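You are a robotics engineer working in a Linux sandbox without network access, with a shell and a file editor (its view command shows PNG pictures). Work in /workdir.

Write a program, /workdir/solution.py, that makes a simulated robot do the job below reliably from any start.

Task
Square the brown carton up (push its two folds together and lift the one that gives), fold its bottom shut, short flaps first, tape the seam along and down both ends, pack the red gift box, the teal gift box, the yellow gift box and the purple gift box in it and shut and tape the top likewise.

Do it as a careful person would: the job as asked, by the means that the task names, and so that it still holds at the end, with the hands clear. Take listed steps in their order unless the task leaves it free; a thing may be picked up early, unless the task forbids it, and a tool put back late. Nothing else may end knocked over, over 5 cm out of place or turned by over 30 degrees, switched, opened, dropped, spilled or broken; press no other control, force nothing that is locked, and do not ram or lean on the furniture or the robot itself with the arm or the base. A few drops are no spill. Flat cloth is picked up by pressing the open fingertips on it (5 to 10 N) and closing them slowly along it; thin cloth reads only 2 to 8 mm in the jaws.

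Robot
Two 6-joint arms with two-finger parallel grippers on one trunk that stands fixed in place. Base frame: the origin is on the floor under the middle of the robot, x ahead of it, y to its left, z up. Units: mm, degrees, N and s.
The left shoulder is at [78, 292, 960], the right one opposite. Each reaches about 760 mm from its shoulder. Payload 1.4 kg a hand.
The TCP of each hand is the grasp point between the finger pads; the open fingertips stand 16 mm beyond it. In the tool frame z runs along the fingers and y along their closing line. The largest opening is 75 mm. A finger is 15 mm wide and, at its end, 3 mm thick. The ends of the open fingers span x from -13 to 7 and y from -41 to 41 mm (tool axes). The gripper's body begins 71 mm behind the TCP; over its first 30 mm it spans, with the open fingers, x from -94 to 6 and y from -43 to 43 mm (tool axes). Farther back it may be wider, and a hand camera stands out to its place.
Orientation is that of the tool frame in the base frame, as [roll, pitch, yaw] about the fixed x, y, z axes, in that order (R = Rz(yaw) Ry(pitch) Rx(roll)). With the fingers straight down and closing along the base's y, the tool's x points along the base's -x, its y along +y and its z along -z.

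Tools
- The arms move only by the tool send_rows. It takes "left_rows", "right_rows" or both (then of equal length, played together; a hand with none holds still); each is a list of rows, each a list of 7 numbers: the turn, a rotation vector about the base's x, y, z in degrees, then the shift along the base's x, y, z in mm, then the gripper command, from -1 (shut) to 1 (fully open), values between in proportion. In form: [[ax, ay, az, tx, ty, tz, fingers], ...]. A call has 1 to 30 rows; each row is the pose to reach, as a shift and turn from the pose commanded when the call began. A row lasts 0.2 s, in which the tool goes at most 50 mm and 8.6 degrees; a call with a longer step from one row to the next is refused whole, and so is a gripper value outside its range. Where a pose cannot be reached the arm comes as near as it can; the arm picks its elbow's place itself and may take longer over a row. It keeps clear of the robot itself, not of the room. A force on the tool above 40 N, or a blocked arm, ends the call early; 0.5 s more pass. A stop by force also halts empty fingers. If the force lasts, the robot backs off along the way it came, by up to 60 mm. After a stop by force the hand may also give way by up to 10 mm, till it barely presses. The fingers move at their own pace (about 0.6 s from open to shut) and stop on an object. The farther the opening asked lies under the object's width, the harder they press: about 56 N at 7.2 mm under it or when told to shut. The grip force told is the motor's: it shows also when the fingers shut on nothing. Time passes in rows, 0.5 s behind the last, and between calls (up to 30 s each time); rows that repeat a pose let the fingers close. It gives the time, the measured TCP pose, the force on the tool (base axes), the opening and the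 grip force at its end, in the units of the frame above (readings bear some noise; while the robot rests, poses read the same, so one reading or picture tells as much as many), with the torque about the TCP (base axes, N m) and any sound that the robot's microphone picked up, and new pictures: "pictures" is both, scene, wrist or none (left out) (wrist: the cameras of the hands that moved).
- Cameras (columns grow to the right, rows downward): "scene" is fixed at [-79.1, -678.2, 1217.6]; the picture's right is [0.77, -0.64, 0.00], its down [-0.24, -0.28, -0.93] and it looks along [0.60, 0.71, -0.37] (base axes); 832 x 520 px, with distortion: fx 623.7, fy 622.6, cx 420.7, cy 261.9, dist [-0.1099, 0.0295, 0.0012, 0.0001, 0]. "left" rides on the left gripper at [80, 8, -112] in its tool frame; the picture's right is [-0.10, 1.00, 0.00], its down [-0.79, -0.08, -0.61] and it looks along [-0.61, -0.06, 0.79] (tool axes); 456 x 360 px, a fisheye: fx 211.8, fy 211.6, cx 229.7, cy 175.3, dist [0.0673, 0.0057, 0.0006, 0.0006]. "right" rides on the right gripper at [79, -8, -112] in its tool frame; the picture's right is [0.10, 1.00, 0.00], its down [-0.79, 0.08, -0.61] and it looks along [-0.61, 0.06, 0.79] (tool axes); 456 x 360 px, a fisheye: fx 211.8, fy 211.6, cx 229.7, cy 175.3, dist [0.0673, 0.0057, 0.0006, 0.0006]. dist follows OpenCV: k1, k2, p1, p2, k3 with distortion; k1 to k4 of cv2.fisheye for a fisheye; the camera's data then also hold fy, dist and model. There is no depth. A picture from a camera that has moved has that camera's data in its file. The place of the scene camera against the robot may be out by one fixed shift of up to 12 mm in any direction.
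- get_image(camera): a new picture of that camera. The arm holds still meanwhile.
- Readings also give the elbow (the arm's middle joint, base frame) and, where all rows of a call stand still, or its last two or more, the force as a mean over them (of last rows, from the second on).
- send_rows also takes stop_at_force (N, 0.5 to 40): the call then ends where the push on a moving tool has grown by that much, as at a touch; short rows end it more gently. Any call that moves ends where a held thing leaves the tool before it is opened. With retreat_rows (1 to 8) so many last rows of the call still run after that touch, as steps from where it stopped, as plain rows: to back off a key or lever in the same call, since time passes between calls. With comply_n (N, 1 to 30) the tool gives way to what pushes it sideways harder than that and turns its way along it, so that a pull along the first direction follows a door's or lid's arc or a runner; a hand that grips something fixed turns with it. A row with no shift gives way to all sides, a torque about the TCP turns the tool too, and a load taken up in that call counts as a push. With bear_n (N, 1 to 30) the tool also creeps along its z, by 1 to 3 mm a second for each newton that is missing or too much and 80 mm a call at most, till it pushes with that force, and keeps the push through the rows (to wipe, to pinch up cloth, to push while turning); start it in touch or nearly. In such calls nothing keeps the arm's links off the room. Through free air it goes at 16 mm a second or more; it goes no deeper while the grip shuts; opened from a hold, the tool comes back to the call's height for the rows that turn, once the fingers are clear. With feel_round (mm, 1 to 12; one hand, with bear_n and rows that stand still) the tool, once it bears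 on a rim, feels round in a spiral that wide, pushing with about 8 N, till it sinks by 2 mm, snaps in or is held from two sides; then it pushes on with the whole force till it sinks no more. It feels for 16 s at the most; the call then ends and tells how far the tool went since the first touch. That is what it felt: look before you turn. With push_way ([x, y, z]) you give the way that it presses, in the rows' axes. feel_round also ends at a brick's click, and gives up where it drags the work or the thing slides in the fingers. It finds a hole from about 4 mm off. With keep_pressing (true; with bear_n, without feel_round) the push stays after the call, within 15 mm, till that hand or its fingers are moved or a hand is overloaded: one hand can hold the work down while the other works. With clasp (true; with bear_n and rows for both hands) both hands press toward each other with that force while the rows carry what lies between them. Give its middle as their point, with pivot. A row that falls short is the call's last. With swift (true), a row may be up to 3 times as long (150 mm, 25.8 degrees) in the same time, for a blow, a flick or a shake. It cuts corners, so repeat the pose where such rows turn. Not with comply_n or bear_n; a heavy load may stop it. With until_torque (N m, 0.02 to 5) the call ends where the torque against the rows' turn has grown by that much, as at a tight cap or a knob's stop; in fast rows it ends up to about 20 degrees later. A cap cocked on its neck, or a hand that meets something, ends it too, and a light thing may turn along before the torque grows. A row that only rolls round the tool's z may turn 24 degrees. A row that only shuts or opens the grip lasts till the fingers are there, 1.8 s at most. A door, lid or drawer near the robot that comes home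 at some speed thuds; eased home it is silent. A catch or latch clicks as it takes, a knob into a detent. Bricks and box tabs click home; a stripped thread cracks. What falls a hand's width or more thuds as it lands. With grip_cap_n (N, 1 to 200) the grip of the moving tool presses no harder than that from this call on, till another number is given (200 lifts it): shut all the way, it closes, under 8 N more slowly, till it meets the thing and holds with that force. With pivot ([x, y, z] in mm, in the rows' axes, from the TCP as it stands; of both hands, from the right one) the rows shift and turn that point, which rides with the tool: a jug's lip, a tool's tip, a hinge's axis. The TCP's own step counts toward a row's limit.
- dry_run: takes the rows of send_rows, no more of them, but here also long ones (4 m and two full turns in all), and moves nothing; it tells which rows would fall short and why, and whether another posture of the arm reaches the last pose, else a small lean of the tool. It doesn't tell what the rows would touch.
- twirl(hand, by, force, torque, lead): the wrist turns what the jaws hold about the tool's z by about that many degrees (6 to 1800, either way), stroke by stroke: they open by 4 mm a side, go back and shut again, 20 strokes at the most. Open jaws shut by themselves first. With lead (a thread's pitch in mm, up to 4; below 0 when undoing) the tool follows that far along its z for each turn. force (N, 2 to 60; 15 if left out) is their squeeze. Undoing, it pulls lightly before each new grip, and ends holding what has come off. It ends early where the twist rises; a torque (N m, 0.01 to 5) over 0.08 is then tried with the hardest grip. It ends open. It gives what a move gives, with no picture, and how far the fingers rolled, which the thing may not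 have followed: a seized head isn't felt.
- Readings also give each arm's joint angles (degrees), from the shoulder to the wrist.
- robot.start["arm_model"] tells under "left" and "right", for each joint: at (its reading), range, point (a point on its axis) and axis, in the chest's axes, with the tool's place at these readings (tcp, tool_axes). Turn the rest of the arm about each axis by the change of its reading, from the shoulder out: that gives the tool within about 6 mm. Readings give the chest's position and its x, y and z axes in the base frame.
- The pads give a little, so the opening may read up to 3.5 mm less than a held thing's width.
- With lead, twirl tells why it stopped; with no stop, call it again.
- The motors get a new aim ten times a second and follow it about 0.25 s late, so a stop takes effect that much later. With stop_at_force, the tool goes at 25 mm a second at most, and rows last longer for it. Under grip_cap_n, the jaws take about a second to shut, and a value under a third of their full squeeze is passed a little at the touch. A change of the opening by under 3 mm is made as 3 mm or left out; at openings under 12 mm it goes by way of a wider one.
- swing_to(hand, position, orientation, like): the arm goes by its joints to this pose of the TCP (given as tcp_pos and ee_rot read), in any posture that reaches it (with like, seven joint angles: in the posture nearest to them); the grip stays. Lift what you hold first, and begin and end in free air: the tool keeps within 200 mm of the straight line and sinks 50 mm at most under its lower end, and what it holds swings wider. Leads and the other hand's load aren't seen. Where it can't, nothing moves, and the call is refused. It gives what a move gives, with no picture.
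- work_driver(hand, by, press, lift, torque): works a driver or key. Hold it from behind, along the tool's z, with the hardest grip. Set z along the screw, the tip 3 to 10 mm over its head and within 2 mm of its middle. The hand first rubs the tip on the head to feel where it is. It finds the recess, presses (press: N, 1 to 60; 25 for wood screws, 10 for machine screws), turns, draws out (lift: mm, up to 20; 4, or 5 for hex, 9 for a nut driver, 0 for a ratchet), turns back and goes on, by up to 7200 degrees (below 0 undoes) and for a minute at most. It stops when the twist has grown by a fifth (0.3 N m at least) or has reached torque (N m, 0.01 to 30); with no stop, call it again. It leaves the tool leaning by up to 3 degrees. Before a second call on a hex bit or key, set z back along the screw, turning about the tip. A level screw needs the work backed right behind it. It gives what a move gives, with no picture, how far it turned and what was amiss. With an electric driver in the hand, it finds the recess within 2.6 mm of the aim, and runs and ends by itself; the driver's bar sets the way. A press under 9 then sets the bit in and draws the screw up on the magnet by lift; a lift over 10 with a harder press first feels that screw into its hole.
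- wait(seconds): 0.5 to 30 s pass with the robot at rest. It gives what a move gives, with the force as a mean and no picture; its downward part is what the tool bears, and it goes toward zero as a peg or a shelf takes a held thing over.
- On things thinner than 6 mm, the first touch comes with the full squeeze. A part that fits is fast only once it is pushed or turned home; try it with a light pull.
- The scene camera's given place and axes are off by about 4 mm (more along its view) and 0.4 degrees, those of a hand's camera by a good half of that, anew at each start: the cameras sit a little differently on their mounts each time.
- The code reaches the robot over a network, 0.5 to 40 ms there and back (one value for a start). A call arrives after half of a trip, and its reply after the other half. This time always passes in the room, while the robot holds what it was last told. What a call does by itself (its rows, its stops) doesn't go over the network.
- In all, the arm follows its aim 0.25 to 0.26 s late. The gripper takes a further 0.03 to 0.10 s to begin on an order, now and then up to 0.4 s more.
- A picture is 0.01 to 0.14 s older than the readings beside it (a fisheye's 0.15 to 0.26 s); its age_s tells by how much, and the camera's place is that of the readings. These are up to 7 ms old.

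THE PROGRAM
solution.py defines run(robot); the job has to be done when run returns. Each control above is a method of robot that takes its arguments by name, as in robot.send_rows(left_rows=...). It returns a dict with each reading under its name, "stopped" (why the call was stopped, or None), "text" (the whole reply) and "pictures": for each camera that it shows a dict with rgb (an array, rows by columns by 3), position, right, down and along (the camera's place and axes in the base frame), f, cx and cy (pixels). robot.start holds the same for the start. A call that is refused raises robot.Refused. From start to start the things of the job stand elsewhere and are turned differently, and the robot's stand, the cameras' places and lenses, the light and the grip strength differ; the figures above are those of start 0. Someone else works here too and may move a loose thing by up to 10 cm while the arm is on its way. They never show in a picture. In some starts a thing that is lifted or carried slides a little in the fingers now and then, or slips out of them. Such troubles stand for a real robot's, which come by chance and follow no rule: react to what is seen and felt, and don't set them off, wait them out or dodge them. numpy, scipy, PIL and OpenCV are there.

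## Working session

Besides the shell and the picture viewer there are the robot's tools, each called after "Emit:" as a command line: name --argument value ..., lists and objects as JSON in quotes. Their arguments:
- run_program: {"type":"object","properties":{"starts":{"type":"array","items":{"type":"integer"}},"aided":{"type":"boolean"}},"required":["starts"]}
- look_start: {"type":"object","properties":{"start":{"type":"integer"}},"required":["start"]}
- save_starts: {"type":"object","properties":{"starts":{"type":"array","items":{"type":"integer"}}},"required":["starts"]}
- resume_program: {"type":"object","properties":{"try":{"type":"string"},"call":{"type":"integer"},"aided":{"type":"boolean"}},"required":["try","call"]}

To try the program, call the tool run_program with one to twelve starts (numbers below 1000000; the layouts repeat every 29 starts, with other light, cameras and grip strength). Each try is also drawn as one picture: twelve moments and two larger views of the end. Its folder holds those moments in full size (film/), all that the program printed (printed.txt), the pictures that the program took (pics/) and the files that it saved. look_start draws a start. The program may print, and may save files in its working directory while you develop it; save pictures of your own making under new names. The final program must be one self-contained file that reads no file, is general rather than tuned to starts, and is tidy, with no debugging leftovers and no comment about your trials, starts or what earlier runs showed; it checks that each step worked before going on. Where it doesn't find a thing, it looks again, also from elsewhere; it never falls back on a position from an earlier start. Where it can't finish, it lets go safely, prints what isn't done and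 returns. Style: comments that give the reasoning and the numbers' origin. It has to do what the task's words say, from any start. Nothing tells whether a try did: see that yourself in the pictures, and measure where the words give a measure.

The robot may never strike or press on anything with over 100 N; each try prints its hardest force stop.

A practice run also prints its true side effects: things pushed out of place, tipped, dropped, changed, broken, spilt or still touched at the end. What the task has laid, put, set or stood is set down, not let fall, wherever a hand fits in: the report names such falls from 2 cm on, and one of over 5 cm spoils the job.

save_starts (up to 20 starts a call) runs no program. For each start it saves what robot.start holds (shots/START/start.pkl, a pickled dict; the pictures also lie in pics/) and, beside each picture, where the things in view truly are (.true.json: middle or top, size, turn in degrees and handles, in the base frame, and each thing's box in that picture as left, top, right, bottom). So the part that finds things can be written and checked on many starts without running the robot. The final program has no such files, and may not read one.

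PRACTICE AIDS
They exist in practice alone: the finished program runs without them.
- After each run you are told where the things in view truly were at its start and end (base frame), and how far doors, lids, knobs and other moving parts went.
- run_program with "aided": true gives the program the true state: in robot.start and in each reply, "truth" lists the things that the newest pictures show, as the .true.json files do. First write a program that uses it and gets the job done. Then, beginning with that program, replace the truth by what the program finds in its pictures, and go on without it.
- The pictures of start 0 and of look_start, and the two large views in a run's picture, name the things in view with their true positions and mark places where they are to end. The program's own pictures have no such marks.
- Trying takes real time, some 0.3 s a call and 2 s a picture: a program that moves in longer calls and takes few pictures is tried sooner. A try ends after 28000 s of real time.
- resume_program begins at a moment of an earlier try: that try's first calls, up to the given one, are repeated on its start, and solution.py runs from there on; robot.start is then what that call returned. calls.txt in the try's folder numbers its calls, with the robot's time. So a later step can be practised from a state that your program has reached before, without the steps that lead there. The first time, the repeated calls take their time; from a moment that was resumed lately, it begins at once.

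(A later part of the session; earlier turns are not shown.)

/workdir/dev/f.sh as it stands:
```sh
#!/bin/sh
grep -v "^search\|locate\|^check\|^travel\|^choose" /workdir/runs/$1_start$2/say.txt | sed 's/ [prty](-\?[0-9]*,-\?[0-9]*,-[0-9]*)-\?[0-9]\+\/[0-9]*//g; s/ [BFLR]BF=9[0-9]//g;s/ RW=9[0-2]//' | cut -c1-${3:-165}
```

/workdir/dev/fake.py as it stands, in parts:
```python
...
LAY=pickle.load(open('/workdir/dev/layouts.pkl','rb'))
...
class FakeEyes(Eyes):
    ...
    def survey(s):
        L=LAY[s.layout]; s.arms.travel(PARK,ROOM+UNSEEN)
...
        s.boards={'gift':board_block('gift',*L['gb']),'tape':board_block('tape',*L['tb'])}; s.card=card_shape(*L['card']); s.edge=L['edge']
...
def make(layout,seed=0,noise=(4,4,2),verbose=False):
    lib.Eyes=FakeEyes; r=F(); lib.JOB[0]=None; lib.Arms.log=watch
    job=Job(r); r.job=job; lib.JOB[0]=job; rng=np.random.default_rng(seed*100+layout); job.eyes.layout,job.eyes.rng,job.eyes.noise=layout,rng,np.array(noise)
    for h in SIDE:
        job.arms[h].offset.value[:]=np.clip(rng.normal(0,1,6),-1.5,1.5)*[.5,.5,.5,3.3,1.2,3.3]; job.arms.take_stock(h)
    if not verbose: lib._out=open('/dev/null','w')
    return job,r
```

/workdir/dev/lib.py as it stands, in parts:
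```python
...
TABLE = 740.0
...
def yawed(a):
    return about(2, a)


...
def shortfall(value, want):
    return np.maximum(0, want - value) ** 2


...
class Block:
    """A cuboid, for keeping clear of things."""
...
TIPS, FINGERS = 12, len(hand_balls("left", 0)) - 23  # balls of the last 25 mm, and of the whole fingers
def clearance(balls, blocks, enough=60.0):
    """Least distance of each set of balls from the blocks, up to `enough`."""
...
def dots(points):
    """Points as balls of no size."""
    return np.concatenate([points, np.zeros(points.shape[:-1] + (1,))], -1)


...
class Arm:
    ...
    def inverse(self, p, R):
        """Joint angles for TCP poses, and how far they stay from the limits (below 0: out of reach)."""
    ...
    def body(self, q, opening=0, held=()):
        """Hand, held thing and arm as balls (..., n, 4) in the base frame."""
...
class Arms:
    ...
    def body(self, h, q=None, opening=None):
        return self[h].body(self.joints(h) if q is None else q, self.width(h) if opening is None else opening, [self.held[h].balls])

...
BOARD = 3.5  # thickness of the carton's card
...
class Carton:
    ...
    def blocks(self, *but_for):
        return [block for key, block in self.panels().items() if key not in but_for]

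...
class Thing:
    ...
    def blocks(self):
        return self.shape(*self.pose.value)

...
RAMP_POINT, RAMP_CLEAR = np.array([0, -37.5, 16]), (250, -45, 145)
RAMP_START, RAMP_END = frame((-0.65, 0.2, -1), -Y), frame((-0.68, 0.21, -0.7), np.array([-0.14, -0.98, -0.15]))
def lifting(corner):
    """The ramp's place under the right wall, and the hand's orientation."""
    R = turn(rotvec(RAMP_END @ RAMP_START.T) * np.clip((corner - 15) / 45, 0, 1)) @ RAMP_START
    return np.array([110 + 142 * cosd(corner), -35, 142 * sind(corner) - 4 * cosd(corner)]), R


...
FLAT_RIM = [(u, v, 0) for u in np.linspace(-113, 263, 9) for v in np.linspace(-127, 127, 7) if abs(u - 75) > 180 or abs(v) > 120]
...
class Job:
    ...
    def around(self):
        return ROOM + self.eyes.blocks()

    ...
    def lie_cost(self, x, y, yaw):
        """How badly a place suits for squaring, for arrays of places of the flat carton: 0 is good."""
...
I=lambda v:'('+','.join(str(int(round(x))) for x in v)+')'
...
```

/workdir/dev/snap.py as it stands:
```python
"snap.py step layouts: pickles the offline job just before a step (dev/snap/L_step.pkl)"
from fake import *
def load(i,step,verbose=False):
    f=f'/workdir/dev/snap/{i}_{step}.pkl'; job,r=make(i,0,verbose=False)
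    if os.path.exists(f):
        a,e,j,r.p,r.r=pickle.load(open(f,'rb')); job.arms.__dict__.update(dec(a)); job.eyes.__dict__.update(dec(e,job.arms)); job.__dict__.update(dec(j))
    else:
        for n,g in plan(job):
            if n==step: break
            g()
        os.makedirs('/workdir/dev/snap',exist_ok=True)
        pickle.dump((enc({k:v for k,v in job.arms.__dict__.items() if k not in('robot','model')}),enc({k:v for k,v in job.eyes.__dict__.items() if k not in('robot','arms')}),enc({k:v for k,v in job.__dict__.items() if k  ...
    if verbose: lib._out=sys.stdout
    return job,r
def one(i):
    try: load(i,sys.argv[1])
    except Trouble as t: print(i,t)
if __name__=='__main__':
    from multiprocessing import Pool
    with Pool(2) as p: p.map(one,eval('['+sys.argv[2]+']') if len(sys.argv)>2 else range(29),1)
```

View /workdir/dev/z.png

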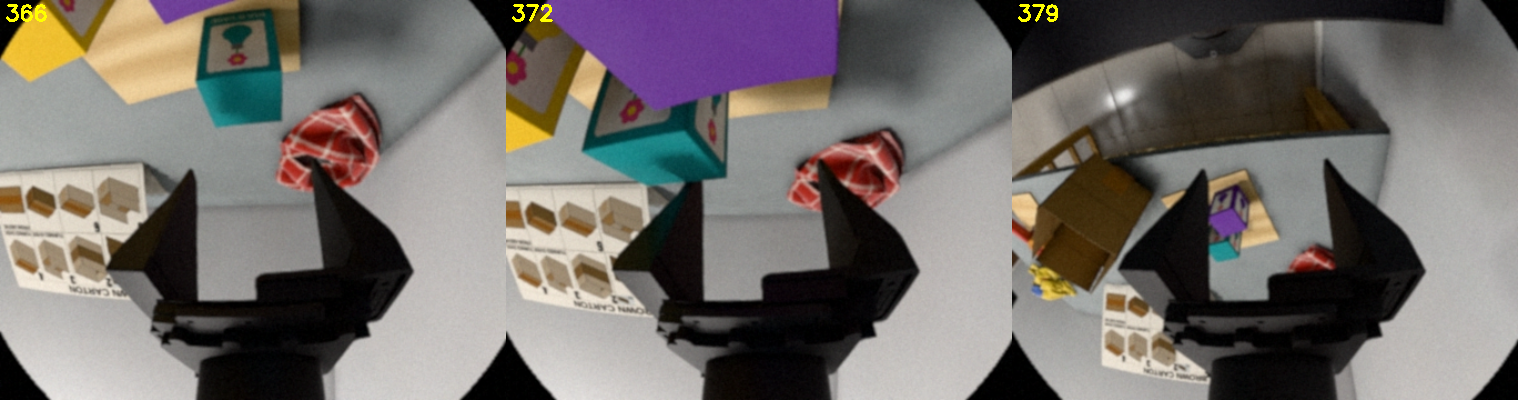

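```bash
cd /workdir; dev/f.sh 080 70 | head -60 | cut -c1-150; python3 dev/top.py 12 >/dev/null 2>&1
```

```text
== survey
1 2s l(251,231,991) e(1,1,1) F(0,0,-1) o75 r(251,-110,992) e(1,0,2) F(0,0,-1) o75  
5 6s l(268,144,997) e(1,1,0) F(0,0,0) o75 r(252,-358,988) e(2,2,-2) F(0,0,2) o75  
7 8s l(567,112,980) e(-4,-1,6) F(3,-1,-2) o75  
9 10s l(514,150,992) e(4,-3,5) F(0,0,-1) o75  
11 14s l(462,-97,989) e(-3,1,6) F(5,-4,1) o75 r(250,-359,989) e(0,1,-1) F(0,0,1) o75  
13 21s l(437,-173,997) e(107,22,75) F(-1,0,0) o75  
14 23s l(330,-196,928) e(1,-1,6) F(1,-1,-1) o75  
16 26s l(454,81,966) e(1,1,-1) F(1,-1,1) o75  
18 30s l(547,175,981) e(-2,-4,1) F(-3,2,0) o75  
20 32s l(352,169,1050) e(7,0,4) F(-1,1,0) o75  
22 36s l(241,333,985) e(1,-2,0) F(0,0,0) o75 r(282,-341,1004) e(1,-1,0) F(0,0,0) o75  
24 38s r(314,-445,994) e(2,0,1) F(0,0,0) o75  
26 40s r(466,-457,930) e(1,4,-2) F(-1,0,1) o75  
28 44s r(507,-91,986) e(-3,1,2) F(3,1,1) o75  
30 46s r(370,9,1006) e(3,0,-2) F(-1,1,0) o75  
32 53s r(273,-84,953) e(-1,1,0) F(0,0,0) o75  
33 54s  
35 56s r(419,-69,934) e(-2,0,0) F(0,0,0) o75  
37 59s r(519,-388,958) e(-4,-1,-1) F(4,0,1) o75  
39 64s l(248,232,989) e(-2,2,-1) F(0,0,1) o75 r(250,-111,990) e(0,-1,0) F(0,0,0) o75  
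left [ 0.2  0.9 -0.3  6.4  1.3 -1.5] [-0.2  0.9  0.4  0.9 -0.9] [-0.2  0.   0.   0.  -0.5  1.9]
right [ 0.3  0.1  0.  -0.6  0.6 -0.3] [ 2.6  2.5 -3.3  0.  -1.1] [-0.2  0.3  0.2  0.2  0.3  0.4]
scene [ 0.1 -0.1 -0.4 -3.4 -4.4 -5.3] edge 254.0 strays [0 1 2 2 2 1 1 1 4 3 9 0 0 1 1 0 1 0 1]
fits 89 {'red': 86, 'teal': 61, 'yellow': 73, 'purple': 67, 'gun': 68, 'tape': 91, 'gift': 92, 'card': 78} card [ 726.4 -286.2   -7.9]
flat [ 1.9  3.2 -0.1] red [2. 4. 0.] teal [2.3 4.2 0. ] yellow [ 2.3  3.9 -0.5] purple [2.4 4.2 0. ] gun [ 1.6  4.9 -0.4] tape [ 1.7  4.1 -0.1] gift [
41 74s l(-529,247,21) e(-14,3,-4) F(0,1,0) o75 r(-183,240,87) e(-2,-4,-3) F(0,0,0) o75  
=== KEPT survey at call 41
== open
lie 4071.4 405.0 460.0 -200.0 -108.0
42 76s r(-3,50,-49) e(-3,4,-2) F(0,-2,0) o75  
sight [-0.7  0.   0.9] 98 64
44 78s r(-2,16,-48) e(-2,4,-1) F(0,-2,0) o75  
45 79s r(-2,12,-46) e(-2,-1,1) F(0,-1,0) o75  
46 80s r(0,12,-45) e(0,-1,1) F(0,0,0) o75  
47 82s r(0,6,-46) e(0,5,1) F(0,-11,0) o75  
48 85s r(14,6,-63) e(1,5,-1) F(2,-11,-3) o75  
49 86s r(14,6,-62) e(1,5,0) F(2,-11,-3) o75  
50 88s r(13,47,-60) e(0,-4,2) F(0,2,0) o75  
51 90s l(-421,245,288) e(-2,1,2) F(0,-1,0) o75 r(-96,242,179) e(0,-2,-2) F(0,1,0) o75  
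LOOK 77 [ 425.  -190.7  -86.4    2.1    0.     0.     0.     0. ] lying
   err [2.7 5.5 0.2] -0.6 corner 2.0
lie 2169.4 405.0 460.0 -200.0 -108.0
55 94s r(0,44,-46) e(0,-1,1) F(0,1,0) o75  
sight [0.3 2.6 0.9] 91 60
57 95s r(-1,13,-48) e(-1,0,-1) F(0,0,0) o75  
58 97s r(-1,6,-46) e(-1,5,1) F(0,-11,0) o75  
59 100s r(4,6,-54) e(-2,5,-1) F(2,-10,-3) o75  
60 101s r(5,6,-56) e(-1,6,-2) F(2,-10,-2) o75  
61 103s r(5,48,-51) e(-1,-3,2) F(0,2,0) o75  
62 105s r(-95,241,178) e(1,-2,-3) F(0,1,0) o75  
LOOK 79 [ 424.7 -195.   -86.1    2.1    0.     0.     0.     0. ] lying
   err [2.3 1.2 0.2] -0.5 corner 2.0
lie 2214.6 405.0 460.0 -200.0 -108.0
66 108s r(-2,50,-47) e(-2,4,0) F(0,-2,0) o75  
sight [-0.5 -1.6  0.7] 96 64
68 110s r(-1,17,-49) e(-1,4,-3) F(0,-2,0) o75  
69 111s r(-1,12,-46) e(-1,-1,1) F(0,-2,0) o75  
70 113s r(0,6,-46) e(0,5,1) F(0,-12,0) o75  
71 116s r(0,6,-55) e(-2,5,-1) F(1,-12,-3) o75  
```

View /workdir/runs/080_start70/film.png

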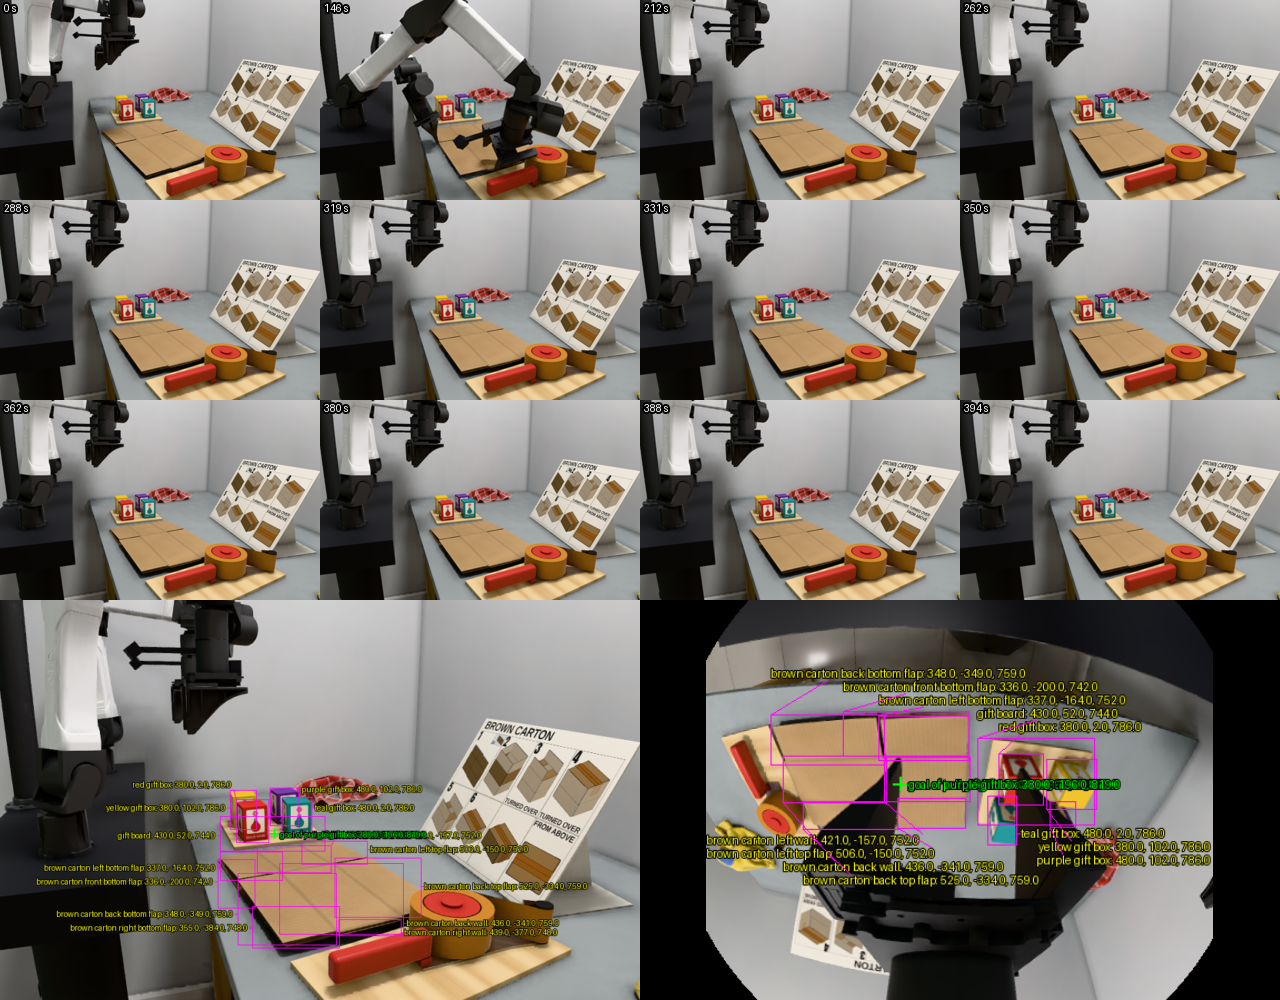

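```bash
cd /workdir; cat dev/top.py | head -30; cd dev; python3 top.py 12 2>&1 | tail -3; grep -h "^lie" ../runs/08*/say.txt ../runs/07[6-9]*/say.txt | head -40; cd ..; for s in 66 67 71; do dev/f.sh 080 $s | grep -A1 "^lie\|^flat\|^LOOK" | head -8 | cut -c1-100; done
```

```text
from snap import *
def pic(job,extra=()):
    im=np.full((330,420,3),255,np.uint8); P=lambda p:(int((450-p[1])/2.4),int((850-p[0])/2.4))
    cv2.line(im,P((job.eyes.edge,450)),P((job.eyes.edge,-600)),(0,0,0))
    col={'red':(0,0,255),'teal':(160,160,0),'yellow':(0,200,230),'purple':(200,0,150),'gun':(0,0,120)}
    def blk(b,c):
        pts=np.array([P(b.centre+b.axes@(b.half*[i,j,k])) for i in(-1,1) for j in(-1,1) for k in(-1,1)]); cv2.polylines(im,[cv2.convexHull(pts)],True,c)
    for b in [*job.eyes.boards.values(),*job.eyes.card,*job.box.blocks(),ROOM[1]]: blk(b,(90,90,90))
    for n,p in job.eyes.places.items():
        for b in (gun_blocks if n=='gun' else gift_blocks)(p): blk(b,col[n])
    for y in(-300,300): cv2.circle(im,P((60,y)),4,(0,0,0),-1)
    for p in extra: cv2.circle(im,P(p),2,(0,160,0),-1)
    return im
if __name__=='__main__':
    ims=[]
    for i in eval('['+sys.argv[1]+']'):
        job,r=load(i,'pack0'); print('---',i); lib._out=sys.stdout
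        try: job.pack('red')
        except Trouble as t: print(t)
        lib._out=open('/dev/null','w'); job,r=load(i,'pack0'); ims.append(pic(job)); cv2.putText(ims[-1],str(i),(5,20),0,.6,(0,0,0))
    cv2.imwrite('/workdir/dev/z.png',np.vstack([np.hstack(ims[k:k+3]) for k in range(0,len(ims),3)]))
travel {'left': (282, 26), 'right': (411, 40)}
grip [52]
travel {'right': (572, 27)}
lie 118.0 0.0 490.0 -120.0 -104.0
lie 0.0 0.0 495.0 -121.2 -105.0
lie 629.1 0.1 510.0 -180.0 -92.0
lie 25.2 0.1 510.0 -180.0 -92.0
lie 20.3 0.0 500.0 -120.0 -88.0
lie 3.6 0.0 530.0 -150.0 -100.0
lie 4071.4 405.0 460.0 -200.0 -108.0
lie 2169.4 405.0 460.0 -200.0 -108.0
lie 2214.6 405.0 460.0 -200.0 -108.0
lie 626.8 0.0 500.0 -150.0 -92.0
lie 20.9 0.0 500.0 -150.0 -92.0
lie 0.0 0.0 457.6 -29.2 -74.5
lie 1970.0 0.0 510.0 -130.0 -96.0
lie 740.7 0.2 490.0 -130.0 -92.0
lie 431.5 0.0 480.0 -130.0 -92.0
lie 1973.2 0.1 500.0 -120.0 -84.0
lie 884.8 0.0 490.0 -120.0 -84.0
lie 310.8 0.0 480.0 -120.0 -84.0
lie 536.2 0.0 490.0 -120.0 -104.0
lie 20.3 0.0 490.0 -120.0 -104.0
lie 0.0 0.0 488.0 -94.5 -100.7
lie 617.6 0.0 460.0 -140.0 -80.0
lie 157.2 0.0 460.0 -140.0 -80.0
lie 27.5 0.0 460.0 -140.0 -80.0
lie 0.0 0.0 457.6 -29.3 -74.5
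lie 536.0 0.0 490.0 -120.0 -104.0
lie 138.2 0.0 490.0 -120.0 -104.0
lie 173.4 0.0 490.0 -120.0 -104.0
lie 104.6 0.0 490.0 -120.0 -104.0
lie 0.0 0.0 488.5 -93.3 -100.6
flat [-0.6  0.5 -0.2] red [ 0.3  0.  -0.4] teal [ 0.7 -0.1 -0.2] yellow [ 0.7  0.6 -0.1] purple [ 1.
41 72s l(-346,239,284) e(-7,-4,0) F(0,2,0) o75 r(-10,241,174) e(5,-3,-5) F(0,0,0) o75  
--
lie 118.0 0.0 490.0 -120.0 -104.0
42 74s r(1,47,-43) e(1,1,3) F(0,0,0) o75  
--
LOOK 96 [ 495.  -121.2 -105.     2.1    0.     0.     0.     0. ] lying
lie 0.0 0.0 495.0 -121.2 -105.0
flat [-5.  -1.3  0.2] red [-5.5  0.5  1.2] teal [-5.2  0.6  0.4] yellow [-5.6  1.   0.6] purple [-5.
41 72s l(-515,239,200) e(-3,-4,1) F(0,0,0) o75 r(-158,238,198) e(14,-6,-4) F(0,2,0) o75  
--
lie 629.1 0.1 510.0 -180.0 -92.0
42 75s r(-3,45,-41) e(-3,-1,5) F(0,1,0) o75  
--
LOOK 95 [ 508.5 -184.7  -91.     2.1    0.     0.     0.     0. ] lying
   err [-5.3 -1.1  0.2] 0.3 corner 2.0
flat [ 0.3  1.6 -0.1] red [ 0.8  2.3 -0.9] teal [ 1.   2.1 -0.8] yellow [ 1.2  2.8 -0.5] purple [ 1.
41 72s l(-462,238,224) e(6,-6,0) F(0,2,0) o75 r(-124,240,224) e(4,-4,0) F(0,1,0) o75  
--
lie 626.8 0.0 500.0 -150.0 -92.0
42 75s r(0,48,-45) e(0,3,2) F(0,-1,0) o75  
--
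LOOK 91 [ 501.6 -151.3  -91.     2.1    0.     0.     0.     0. ] lying
   err [-0.7  1.8  0.2] 0.0 corner 2.0
```

View /workdir/dev/z.png

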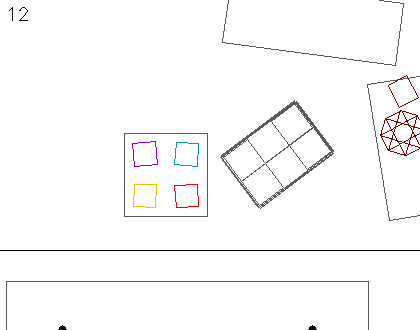

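```bash
cd /workdir/dev; cat fake.py; cat snap.py; python3 - <<'E'
import pickle,numpy as np
np.set_printoptions(precision=0,suppress=True,linewidth=200)
L=pickle.load(open('layouts.pkl','rb')); print(L[12])
E
```

```text
"kinematic stand-in for the robot and the eyes: checks reach and clearances without the simulator"
import sys,os,pickle,time; sys.path.insert(0,'/workdir/dev')
import lib; from lib import *
lib.FAKE=True; lib._out=sys.stdout
LAY=pickle.load(open('/workdir/dev/layouts.pkl','rb'))
START=pickle.load(open('/workdir/shots/0/start.pkl','rb'))
class F:
    class Refused(Exception): pass
    def __init__(s):
        s.start=START; s.r=dict(s.start); s.r['stopped']=None; s.t=0; s.job=None; s.low={}; s.calls=0
        s.p={h:(np.array(s.start[h+'_tcp_pos']),Rotation.from_euler('xyz',s.start[h+'_ee_rot'],degrees=True).as_matrix()) for h in SIDE}
    def mark(s,k,v): s.low[k]=min(s.low.get(k,99),round(float(v)))
    def send_rows(s,left_rows=None,right_rows=None,**k):
        r=dict(s.r); s.t+=.2*len(left_rows or right_rows)+.5; r['clock']=s.t; s.calls+=1
        assert not(left_rows and right_rows) or len(left_rows)==len(right_rows)
        for h,rows in (('left',left_rows),('right',right_rows)):
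            if rows:
                last=s.p[h]
                for w in rows:
                    p,R=s.p[h][0]+w[3:6],turn(w[:3])@s.p[h][1]
                    if norm(p-last[0])>50 or norm(rotvec(R@last[1].T))>8.6: print('ROW LONG',h,norm(p-last[0]),norm(rotvec(R@last[1].T)))
                    last=p,R
                s.p[h]=(p,R); r[h+'_opening']=max((w[6]+1)*37.5,s.gripped(h))
        a=s.job.arms
        for h in SIDE:   # pretend that the world pushes back exactly
            w=a.way[h]; q=TOLD[h].inverse(*s.p[h])[0]; q0,m=a.solve(h,w); lag=np.degrees(a.torque(h,q0,w.point,w.force)/STIFFNESS)
            tw=np.radians(lag)@a[h].jacobian(q0,ZERO); lag/=max(1,norm(tw[:3])*1000/MAX_LAG[0],np.degrees(norm(tw[3:]))/MAX_LAG[1]); p,R=TOLD[h].forward(q-lag)
            r[h+'_tcp_pos']=list(p); r[h+'_ee_rot']=list(Rotation.from_matrix(R).as_euler('xyz',degrees=True))
            if (left_rows,right_rows)[h=='right']: s.mark('m'+h[0],m); s.mark('c'+h[0],min((a.sent[h]-LOW).min(),(HIGH-a.sent[h]).min()))
        r['heard']='rip snap'; s.r=r; return r
    def gripped(s,h):
        f=sys._getframe()
        while f:
            if f.f_code.co_name in WIDTH: s.__dict__['w'+h]=WIDTH[f.f_code.co_name]; break
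            f=f.f_back
        else:
            if not s.job.arms.held[h].width: s.__dict__['w'+h]=0
        return s.__dict__.get('w'+h,0)
    def wait(s,seconds): s.t+=seconds; s.r=dict(s.r,clock=s.t); return s.r
    def swing_to(s,**k): return s.r
WIDTH={'stand_up':3.5,'pull_square':3.5,'pick':52,'grip_gun':22}
def watch(a):
    job=lib.JOB[0]; r=a.robot
    if not job or job.box is None: return
    B={h:a.body(h) for h in SIDE}; r.mark('gap',gap(B['left'],B['right']))
    for h,b in B.items():
        c=[clearance(b[FINGERS:],[k]) for k in job.around()]; r.mark('o'+h[0]+(str(np.argmin(c)) if min(c)<2 else ''),min(c))
        r.mark('b'+h[0],clearance(np.delete(b,np.s_[:FINGERS],0)[:23],job.box.blocks())) if job.box.upright else 0
class FakeEyes(Eyes):
    def __init__(s,robot,arms): s.robot,s.arms=robot,arms; s.places,s.boards,s.card,s.edge,s.missing={},{},[],None,set()
    def survey(s):
        L=LAY[s.layout]; s.arms.travel(PARK,ROOM+UNSEEN)
        s.places={n:Place(np.array([*g[:2],ON_BOARD]),g[2]) for n,g in L['gifts'].items()}
        s.boards={'gift':board_block('gift',*L['gb']),'tape':board_block('tape',*L['tb'])}; s.card=card_shape(*L['card']); s.edge=L['edge']
        s.places['gun']=Place(np.array([*L['gun'][:2],ON_BOARD]),L['gun'][2]); return Carton.lying(*L['flat'],FLAT)
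    def look(s,g):
        b=g[0]; p=np.array(b.pose()); p[:3]+=s.rng.normal(0,1,3)*s.noise; return b.posed(*p)
    def sight(s,*a,**k): pass
    def close_look(s,h,name,box): return s.places[name]
    def shows(s,*a): return True
    def sees_inside(s,*a): return True
    def bare_spots(s,*a): return 0
    def take(s,*a): pass
    def peek(s,*a): pass
def make(layout,seed=0,noise=(4,4,2),verbose=False):
    lib.Eyes=FakeEyes; r=F(); lib.JOB[0]=None; lib.Arms.log=watch
    job=Job(r); r.job=job; lib.JOB[0]=job; rng=np.random.default_rng(seed*100+layout); job.eyes.layout,job.eyes.rng,job.eyes.noise=layout,rng,np.array(noise)
    for h in SIDE:
        job.arms[h].offset.value[:]=np.clip(rng.normal(0,1,6),-1.5,1.5)*[.5,.5,.5,3.3,1.2,3.3]; job.arms.take_stock(h)
    if not verbose: lib._out=open('/dev/null','w')
    return job,r
"snap.py step layouts: pickles the offline job just before a step (dev/snap/L_step.pkl)"
from fake import *
def load(i,step,verbose=False):
    f=f'/workdir/dev/snap/{i}_{step}.pkl'; job,r=make(i,0,verbose=False)
    if os.path.exists(f):
        a,e,j,r.p,r.r=pickle.load(open(f,'rb')); job.arms.__dict__.update(dec(a)); job.eyes.__dict__.update(dec(e,job.arms)); job.__dict__.update(dec(j))
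    else:
        for n,g in plan(job):
            if n==step: break
            g()
        os.makedirs('/workdir/dev/snap',exist_ok=True)
        pickle.dump((enc({k:v for k,v in job.arms.__dict__.items() if k not in('robot','model')}),enc({k:v for k,v in job.eyes.__dict__.items() if k not in('robot','arms')}),enc({k:v for k,v in job.__dict__.items() if k not in('arms','eyes')}),r.p,r.r),open(f,'wb'))
    if verbose: lib._out=sys.stdout
    return job,r
def one(i):
    try: load(i,sys.argv[1])
    except Trouble as t: print(i,t)
if __name__=='__main__':
    from multiprocessing import Pool
    with Pool(2) as p: p.map(one,eval('['+sys.argv[2]+']') if len(sys.argv)>2 else range(29),1)
{'flat': array([ 403., -191.,  -79.]), 'gifts': {'red': (380.0, 2.0, 3.0), 'teal': (480.0, 2.0, -4.0), 'yellow': (380.0, 102.0, -2.0), 'purple': (480.0, 102.0, 5.0)}, 'gb': (430.0, 52.0, 0.0), 'gun': array([ 531., -517.,    9.]), 'tb': array([ 497., -538.,    9.]), 'card': array([ 721., -291.,   -8.]), 'edge': np.float64(250.0)}
```

```bash
cd /workdir/dev; cat > t11.py <<'E'
from fake import *
job,r=make(12); job.box=job.eyes.survey(); self=job
def comps(x,y,yaw):
        axes, origin = yawed(yaw), np.stack([x, y, np.full_like(x, TABLE + BOARD)], -1)
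        spots = lambda points: origin[:, None] + np.array(points, float) @ np.swapaxes(axes, 1, 2)
        room = lambda points: clearance(dots(spots(points)), self.eyes.blocks())
        arm = self.arms["right"]
        reach = lambda p, R: arm.inverse(spots([p])[:, 0] - axes @ R @ RAMP_POINT, axes @ R)
        return np.array([reach(*lifting(50))[1],reach(RAMP_CLEAR, RAMP_START)[1],clearance(arm.body(reach((268, -35, 0), RAMP_START)[0], 75)[:, TIPS:], self.around()[1:]),spots([(0, -125, 0)])[:, 0, 0],room(FLAT_RIM),room([(280, v, 0) for v in (-50, -20)]),room([(-110, v, 70) for v in range(-120, 121, 20)])]).T
for yaw in range(-108,-70,4):
    x,y=(v.ravel() for v in np.meshgrid(np.arange(400,561,4.),np.arange(-220,-120,3.))); Yw=0*x+yaw
    c=job.lie_cost(x,y,Yw); k=c.argmin(); print(yaw,x[k],y[k],round(c[k]),comps(x[k:k+1],y[k:k+1],Yw[k:k+1])[0])
E
python3 t11.py
```

```text
-108 456.0 -208.0 399 [ 44.8  30.3  13.4 337.1  -3.5  12.8  41. ]
-104 460.0 -202.0 405 [ 41.2  27.7  11.6 338.7  -3.5   8.5  40.6]
-100 460.0 -193.0 409 [ 37.9  25.1  11.7 336.9  -3.5   9.   37.7]
-96 456.0 -175.0 346 [ 36.1  23.7  13.  331.7  -1.8  20.3  27.4]
-92 448.0 -169.0 370 [ 32.2  20.7   1.9 323.1   5.1  21.7  29.3]
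-88 456.0 -169.0 662 [ 26.4  15.6 -10.6 331.1   6.6  15.9  31. ]
-84 528.0 -121.0 779 [ 20.    6.1  10.4 403.7  -3.5  48.7  -9.3]
-80 460.0 -121.0 782 [ 23.   11.9  15.6 336.9  -3.5  57.3 -10.5]
-76 460.0 -121.0 782 [ 16.3   5.4  18.1 338.7  -3.5  54.8 -10.5]
-72 452.0 -121.0 845 [ 10.6  -0.6  19.7 333.1  -3.5  54.9 -10.5]
```

```bash
cd /workdir/dev; cat > t11.py <<'E'
from fake import *
def tall(b): return Block(b.centre,b.axes,2*b.half+[0,0,200]) if b.half[2]<5 else b
def cost(self,x,y,yaw,v):
        axes, origin = yawed(yaw), np.stack([x, y, np.full_like(x, TABLE + BOARD)], -1)
        spots = lambda points: origin[:, None] + np.array(points, float) @ np.swapaxes(axes, 1, 2)
        room = lambda points: clearance(dots(spots(points)), self.eyes.blocks())
        room2 = lambda points: clearance(dots(spots(points)), [tall(b) for b in self.eyes.blocks()])
        arm = self.arms["right"]; d=np.array([0,v+35,0])
        reach = lambda p, R: arm.inverse(spots([p+d])[:, 0] - axes @ R @ RAMP_POINT, axes @ R)
        C=np.array([reach(*lifting(50))[1],reach(RAMP_CLEAR, RAMP_START)[1],clearance(arm.body(reach((268, -35, 0), RAMP_START)[0], 75)[:, TIPS:], self.around()[1:]),spots([(0, -125, 0)])[:, 0, 0],room2(FLAT_RIM),room2([(280, v+k, 0) for k in (-15, 15)]),room([(-110, v, 70) for v in range(-120, 121, 20)]),spots([(u, -127, 0) for u in (0, 260)])[..., 0].min(1)-self.eyes.edge])
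        return shortfall(C[0],14)+shortfall(C[1],6)+shortfall(C[2],14)+shortfall(C[3],336)+3*shortfall(np.minimum(C[4],C[5]),8)+shortfall(C[6],45)/8+shortfall(C[7],5)/4,C.T
for i in range(29):
    job,r=make(i); job.box=job.eyes.survey(); x0,y0,w0=LAY[i]['flat']; out=[]
    x,y,yaw=(v.ravel() for v in np.meshgrid(np.arange(440,561,10.),np.arange(-210,-29,5.),np.arange(-108,-73,4.)))
    x,y,yaw=np.r_[x0,x],np.r_[y0,y],np.r_[w0,yaw]
    for v in (-35,-60):
        c,C=cost(job,x,y,yaw,v); k=np.argmin(c+(np.hypot(x-x0,y-y0)+2*abs(yaw-w0))/8)
        out.append(f'{c[0]:.0f}>{c[k]:.0f} {I([x[k]-x0,y[k]-y0,yaw[k]-w0])}'+(str(C[k].round()) if c[k]>30 else ''))
    print(i,I(LAY[i]['flat']),*out,sep=' | ')
E
python3 t11.py
```

```text
0 | (457,-33,-75) | 15>0 (3,-2,-5) | 0>0 (0,0,0)
1 | (516,-142,-78) | 2012>0 (-6,2,-18) | 1803>0 (-6,2,-14)
2 | (497,-145,-74) | 2095>0 (-17,20,-10) | 2104>0 (-7,20,-10)
3 | (474,-136,-106) | 400>0 (6,6,6) | 400>0 (6,6,6)
4 | (533,-133,-92) | 16>0 (7,-2,0) | 16>0 (7,-2,0)
5 | (467,-108,-94) | 1087>1 (33,28,18) | 108>2 (-7,3,-2)
6 | (490,-93,-101) | 0>0 (0,0,0) | 0>0 (0,0,0)
7 | (430,-137,-68) | 1854>0 (30,2,-16) | 1136>0 (30,12,-12)
8 | (483,-124,-108) | 103>0 (7,-1,4) | 103>0 (7,-1,4)
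9 | (505,-203,-90) | 1215>0 (-5,23,-2) | 1226>0 (15,23,-2)
10 | (501,-110,-85) | 17>0 (-1,-5,-3) | 17>0 (-1,-5,-3)
11 | (530,-138,-100) | 5>0 (0,-7,0) | 5>0 (0,-7,0)
12 | (403,-191,-79) | 4218>368 (47,21,-13)[ 32.  20.  -0. 325.   6.  20.  30.  64.] | 3931>62 (57,21,-13)[ 33.  21.  13. 335.   5.  24.  31.  74.]
13 | (520,-165,-90) | 610>0 (0,5,-6) | 87>0 (0,10,-2)
14 | (514,-168,-94) | 0>0 (0,0,0) | 0>0 (0,0,0)
15 | (494,-191,-90) | 353>0 (-4,11,-2) | 0>0 (0,0,0)
16 | (436,-84,-77) | 673>1 (24,-1,-11) | 668>0 (24,-11,-7)
17 | (497,-141,-91) | 610>0 (-7,-9,-9) | 316>0 (3,-4,-5)
18 | (512,-90,-84) | 75>0 (18,10,-4) | 73>0 (18,5,0)
19 | (444,-88,-79) | 1269>0 (16,18,-17) | 927>1 (16,13,-13)
20 | (403,-152,-84) | 3875>1 (57,37,0) | 3898>0 (57,7,-12)
21 | (460,-104,-11) | 26839>0 (0,-1,-65) | 25161>0 (0,-1,-65)
22 | (509,-125,-106) | 394>0 (11,15,-2) | 356>0 (1,5,-2)
23 | (481,-175,-78) | 1456>0 (-1,5,-14) | 1155>0 (-11,10,-6)
24 | (464,-165,-86) | 535>0 (-4,0,-14) | 475>0 (-4,0,-10)
25 | (556,-129,-114) | 96>0 (4,-1,6) | 96>0 (4,-1,6)
26 | (471,-68,-69) | 364>0 (-1,-2,-7) | 42>0 (-1,-2,-7)
27 | (456,-163,-61) | 4330>0 (4,3,-35) | 3680>0 (4,3,-35)
28 | (463,-124,-90) | 0>0 (0,0,0) | 0>0 (0,0,0)
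```

```bash
cd /workdir; for d in runs/076_start59 runs/076_start60 runs/076_start65 runs/079_start58 runs/079_start61 runs/079_start64; do echo $d; grep "^lie\|^LOOK" $d/say.txt | head -7 | cut -c1-50 | tr '\n' ' '; echo; done
```

```text
runs/076_start59
lie 1970.0 0.0 510.0 -130.0 -96.0 LOOK 97 [ 494.3 -126.9  -79.9    2.1    0.     0.  lie 740.7 0.2 490.0 -130.0 -92.0 LOOK 95 [ 484.2 -130.8  -85.4    2.1    0.     0.  lie 431.5 0.0 480.0 -130.0 -92.0 LOOK 95 [ 479.1 -130.4  -87.3    2.1    0.     0.  LOOK 85 [ 480.  -128.2  -87.    74.     3.2    2.  
runs/076_start60
lie 1973.2 0.1 500.0 -120.0 -84.0 LOOK 92 [ 491.3 -124.6  -74.7    2.1    0.     0.  lie 884.8 0.0 490.0 -120.0 -84.0 LOOK 93 [ 482.9 -121.5  -76.5    2.1    0.     0.  lie 310.8 0.0 480.0 -120.0 -84.0 LOOK 92 [ 476.2 -120.3  -79.9    2.1    0.     0.  LOOK 90 [ 477.4 -119.6  -79.9   76.7    0.7    1.5 
runs/076_start65
lie 617.6 0.0 460.0 -140.0 -80.0 LOOK 91 [ 443.6 -140.2  -72.5    2.1    0.     0.  lie 157.2 0.0 460.0 -140.0 -80.0 LOOK 93 [ 451.3 -140.6  -75.3    2.1    0.     0.  lie 27.5 0.0 460.0 -140.0 -80.0 LOOK 92 [ 490.7 -133.7  -71.    62.     2.4    1.4 LOOK 76 [ 446.8 -165.6  -54.2   62.     0.6    2.2 
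runs/079_start58
lie 0.0 0.0 457.6 -29.3 -74.5 LOOK 89 [457.8 -22.7 -73.5  13.4   0.    0.    0.  LOOK 79 [456.4 -22.1 -73.2  78.4   2.6   0.8   1.1 LOOK 78 [ 437.6 -147.4  -54.8   72.5    2.7    0.7 
runs/079_start61
lie 536.0 0.0 490.0 -120.0 -104.0 LOOK 89 [ 478.8 -128.7 -106.7    2.1    0.     0.  lie 138.2 0.0 490.0 -120.0 -104.0 LOOK 87 [ 478.7 -130.2 -106.7    2.1    0.     0.  lie 173.4 0.0 490.0 -120.0 -104.0 LOOK 92 [ 479.9 -127.7 -106.5    2.1    0.     0.  lie 104.6 0.0 490.0 -120.0 -104.0 
runs/079_start64
lie 0.0 0.0 488.5 -93.3 -100.6 LOOK 88 [492.  -88.9 -99.2  12.4   0.    0.    0.  LOOK 92 [492.7 -88.5 -99.   75.7   0.1   5.2  -0.4 LOOK 95 [ 435.4 -154.1  -53.8   69.7    0.2    0.1 
```

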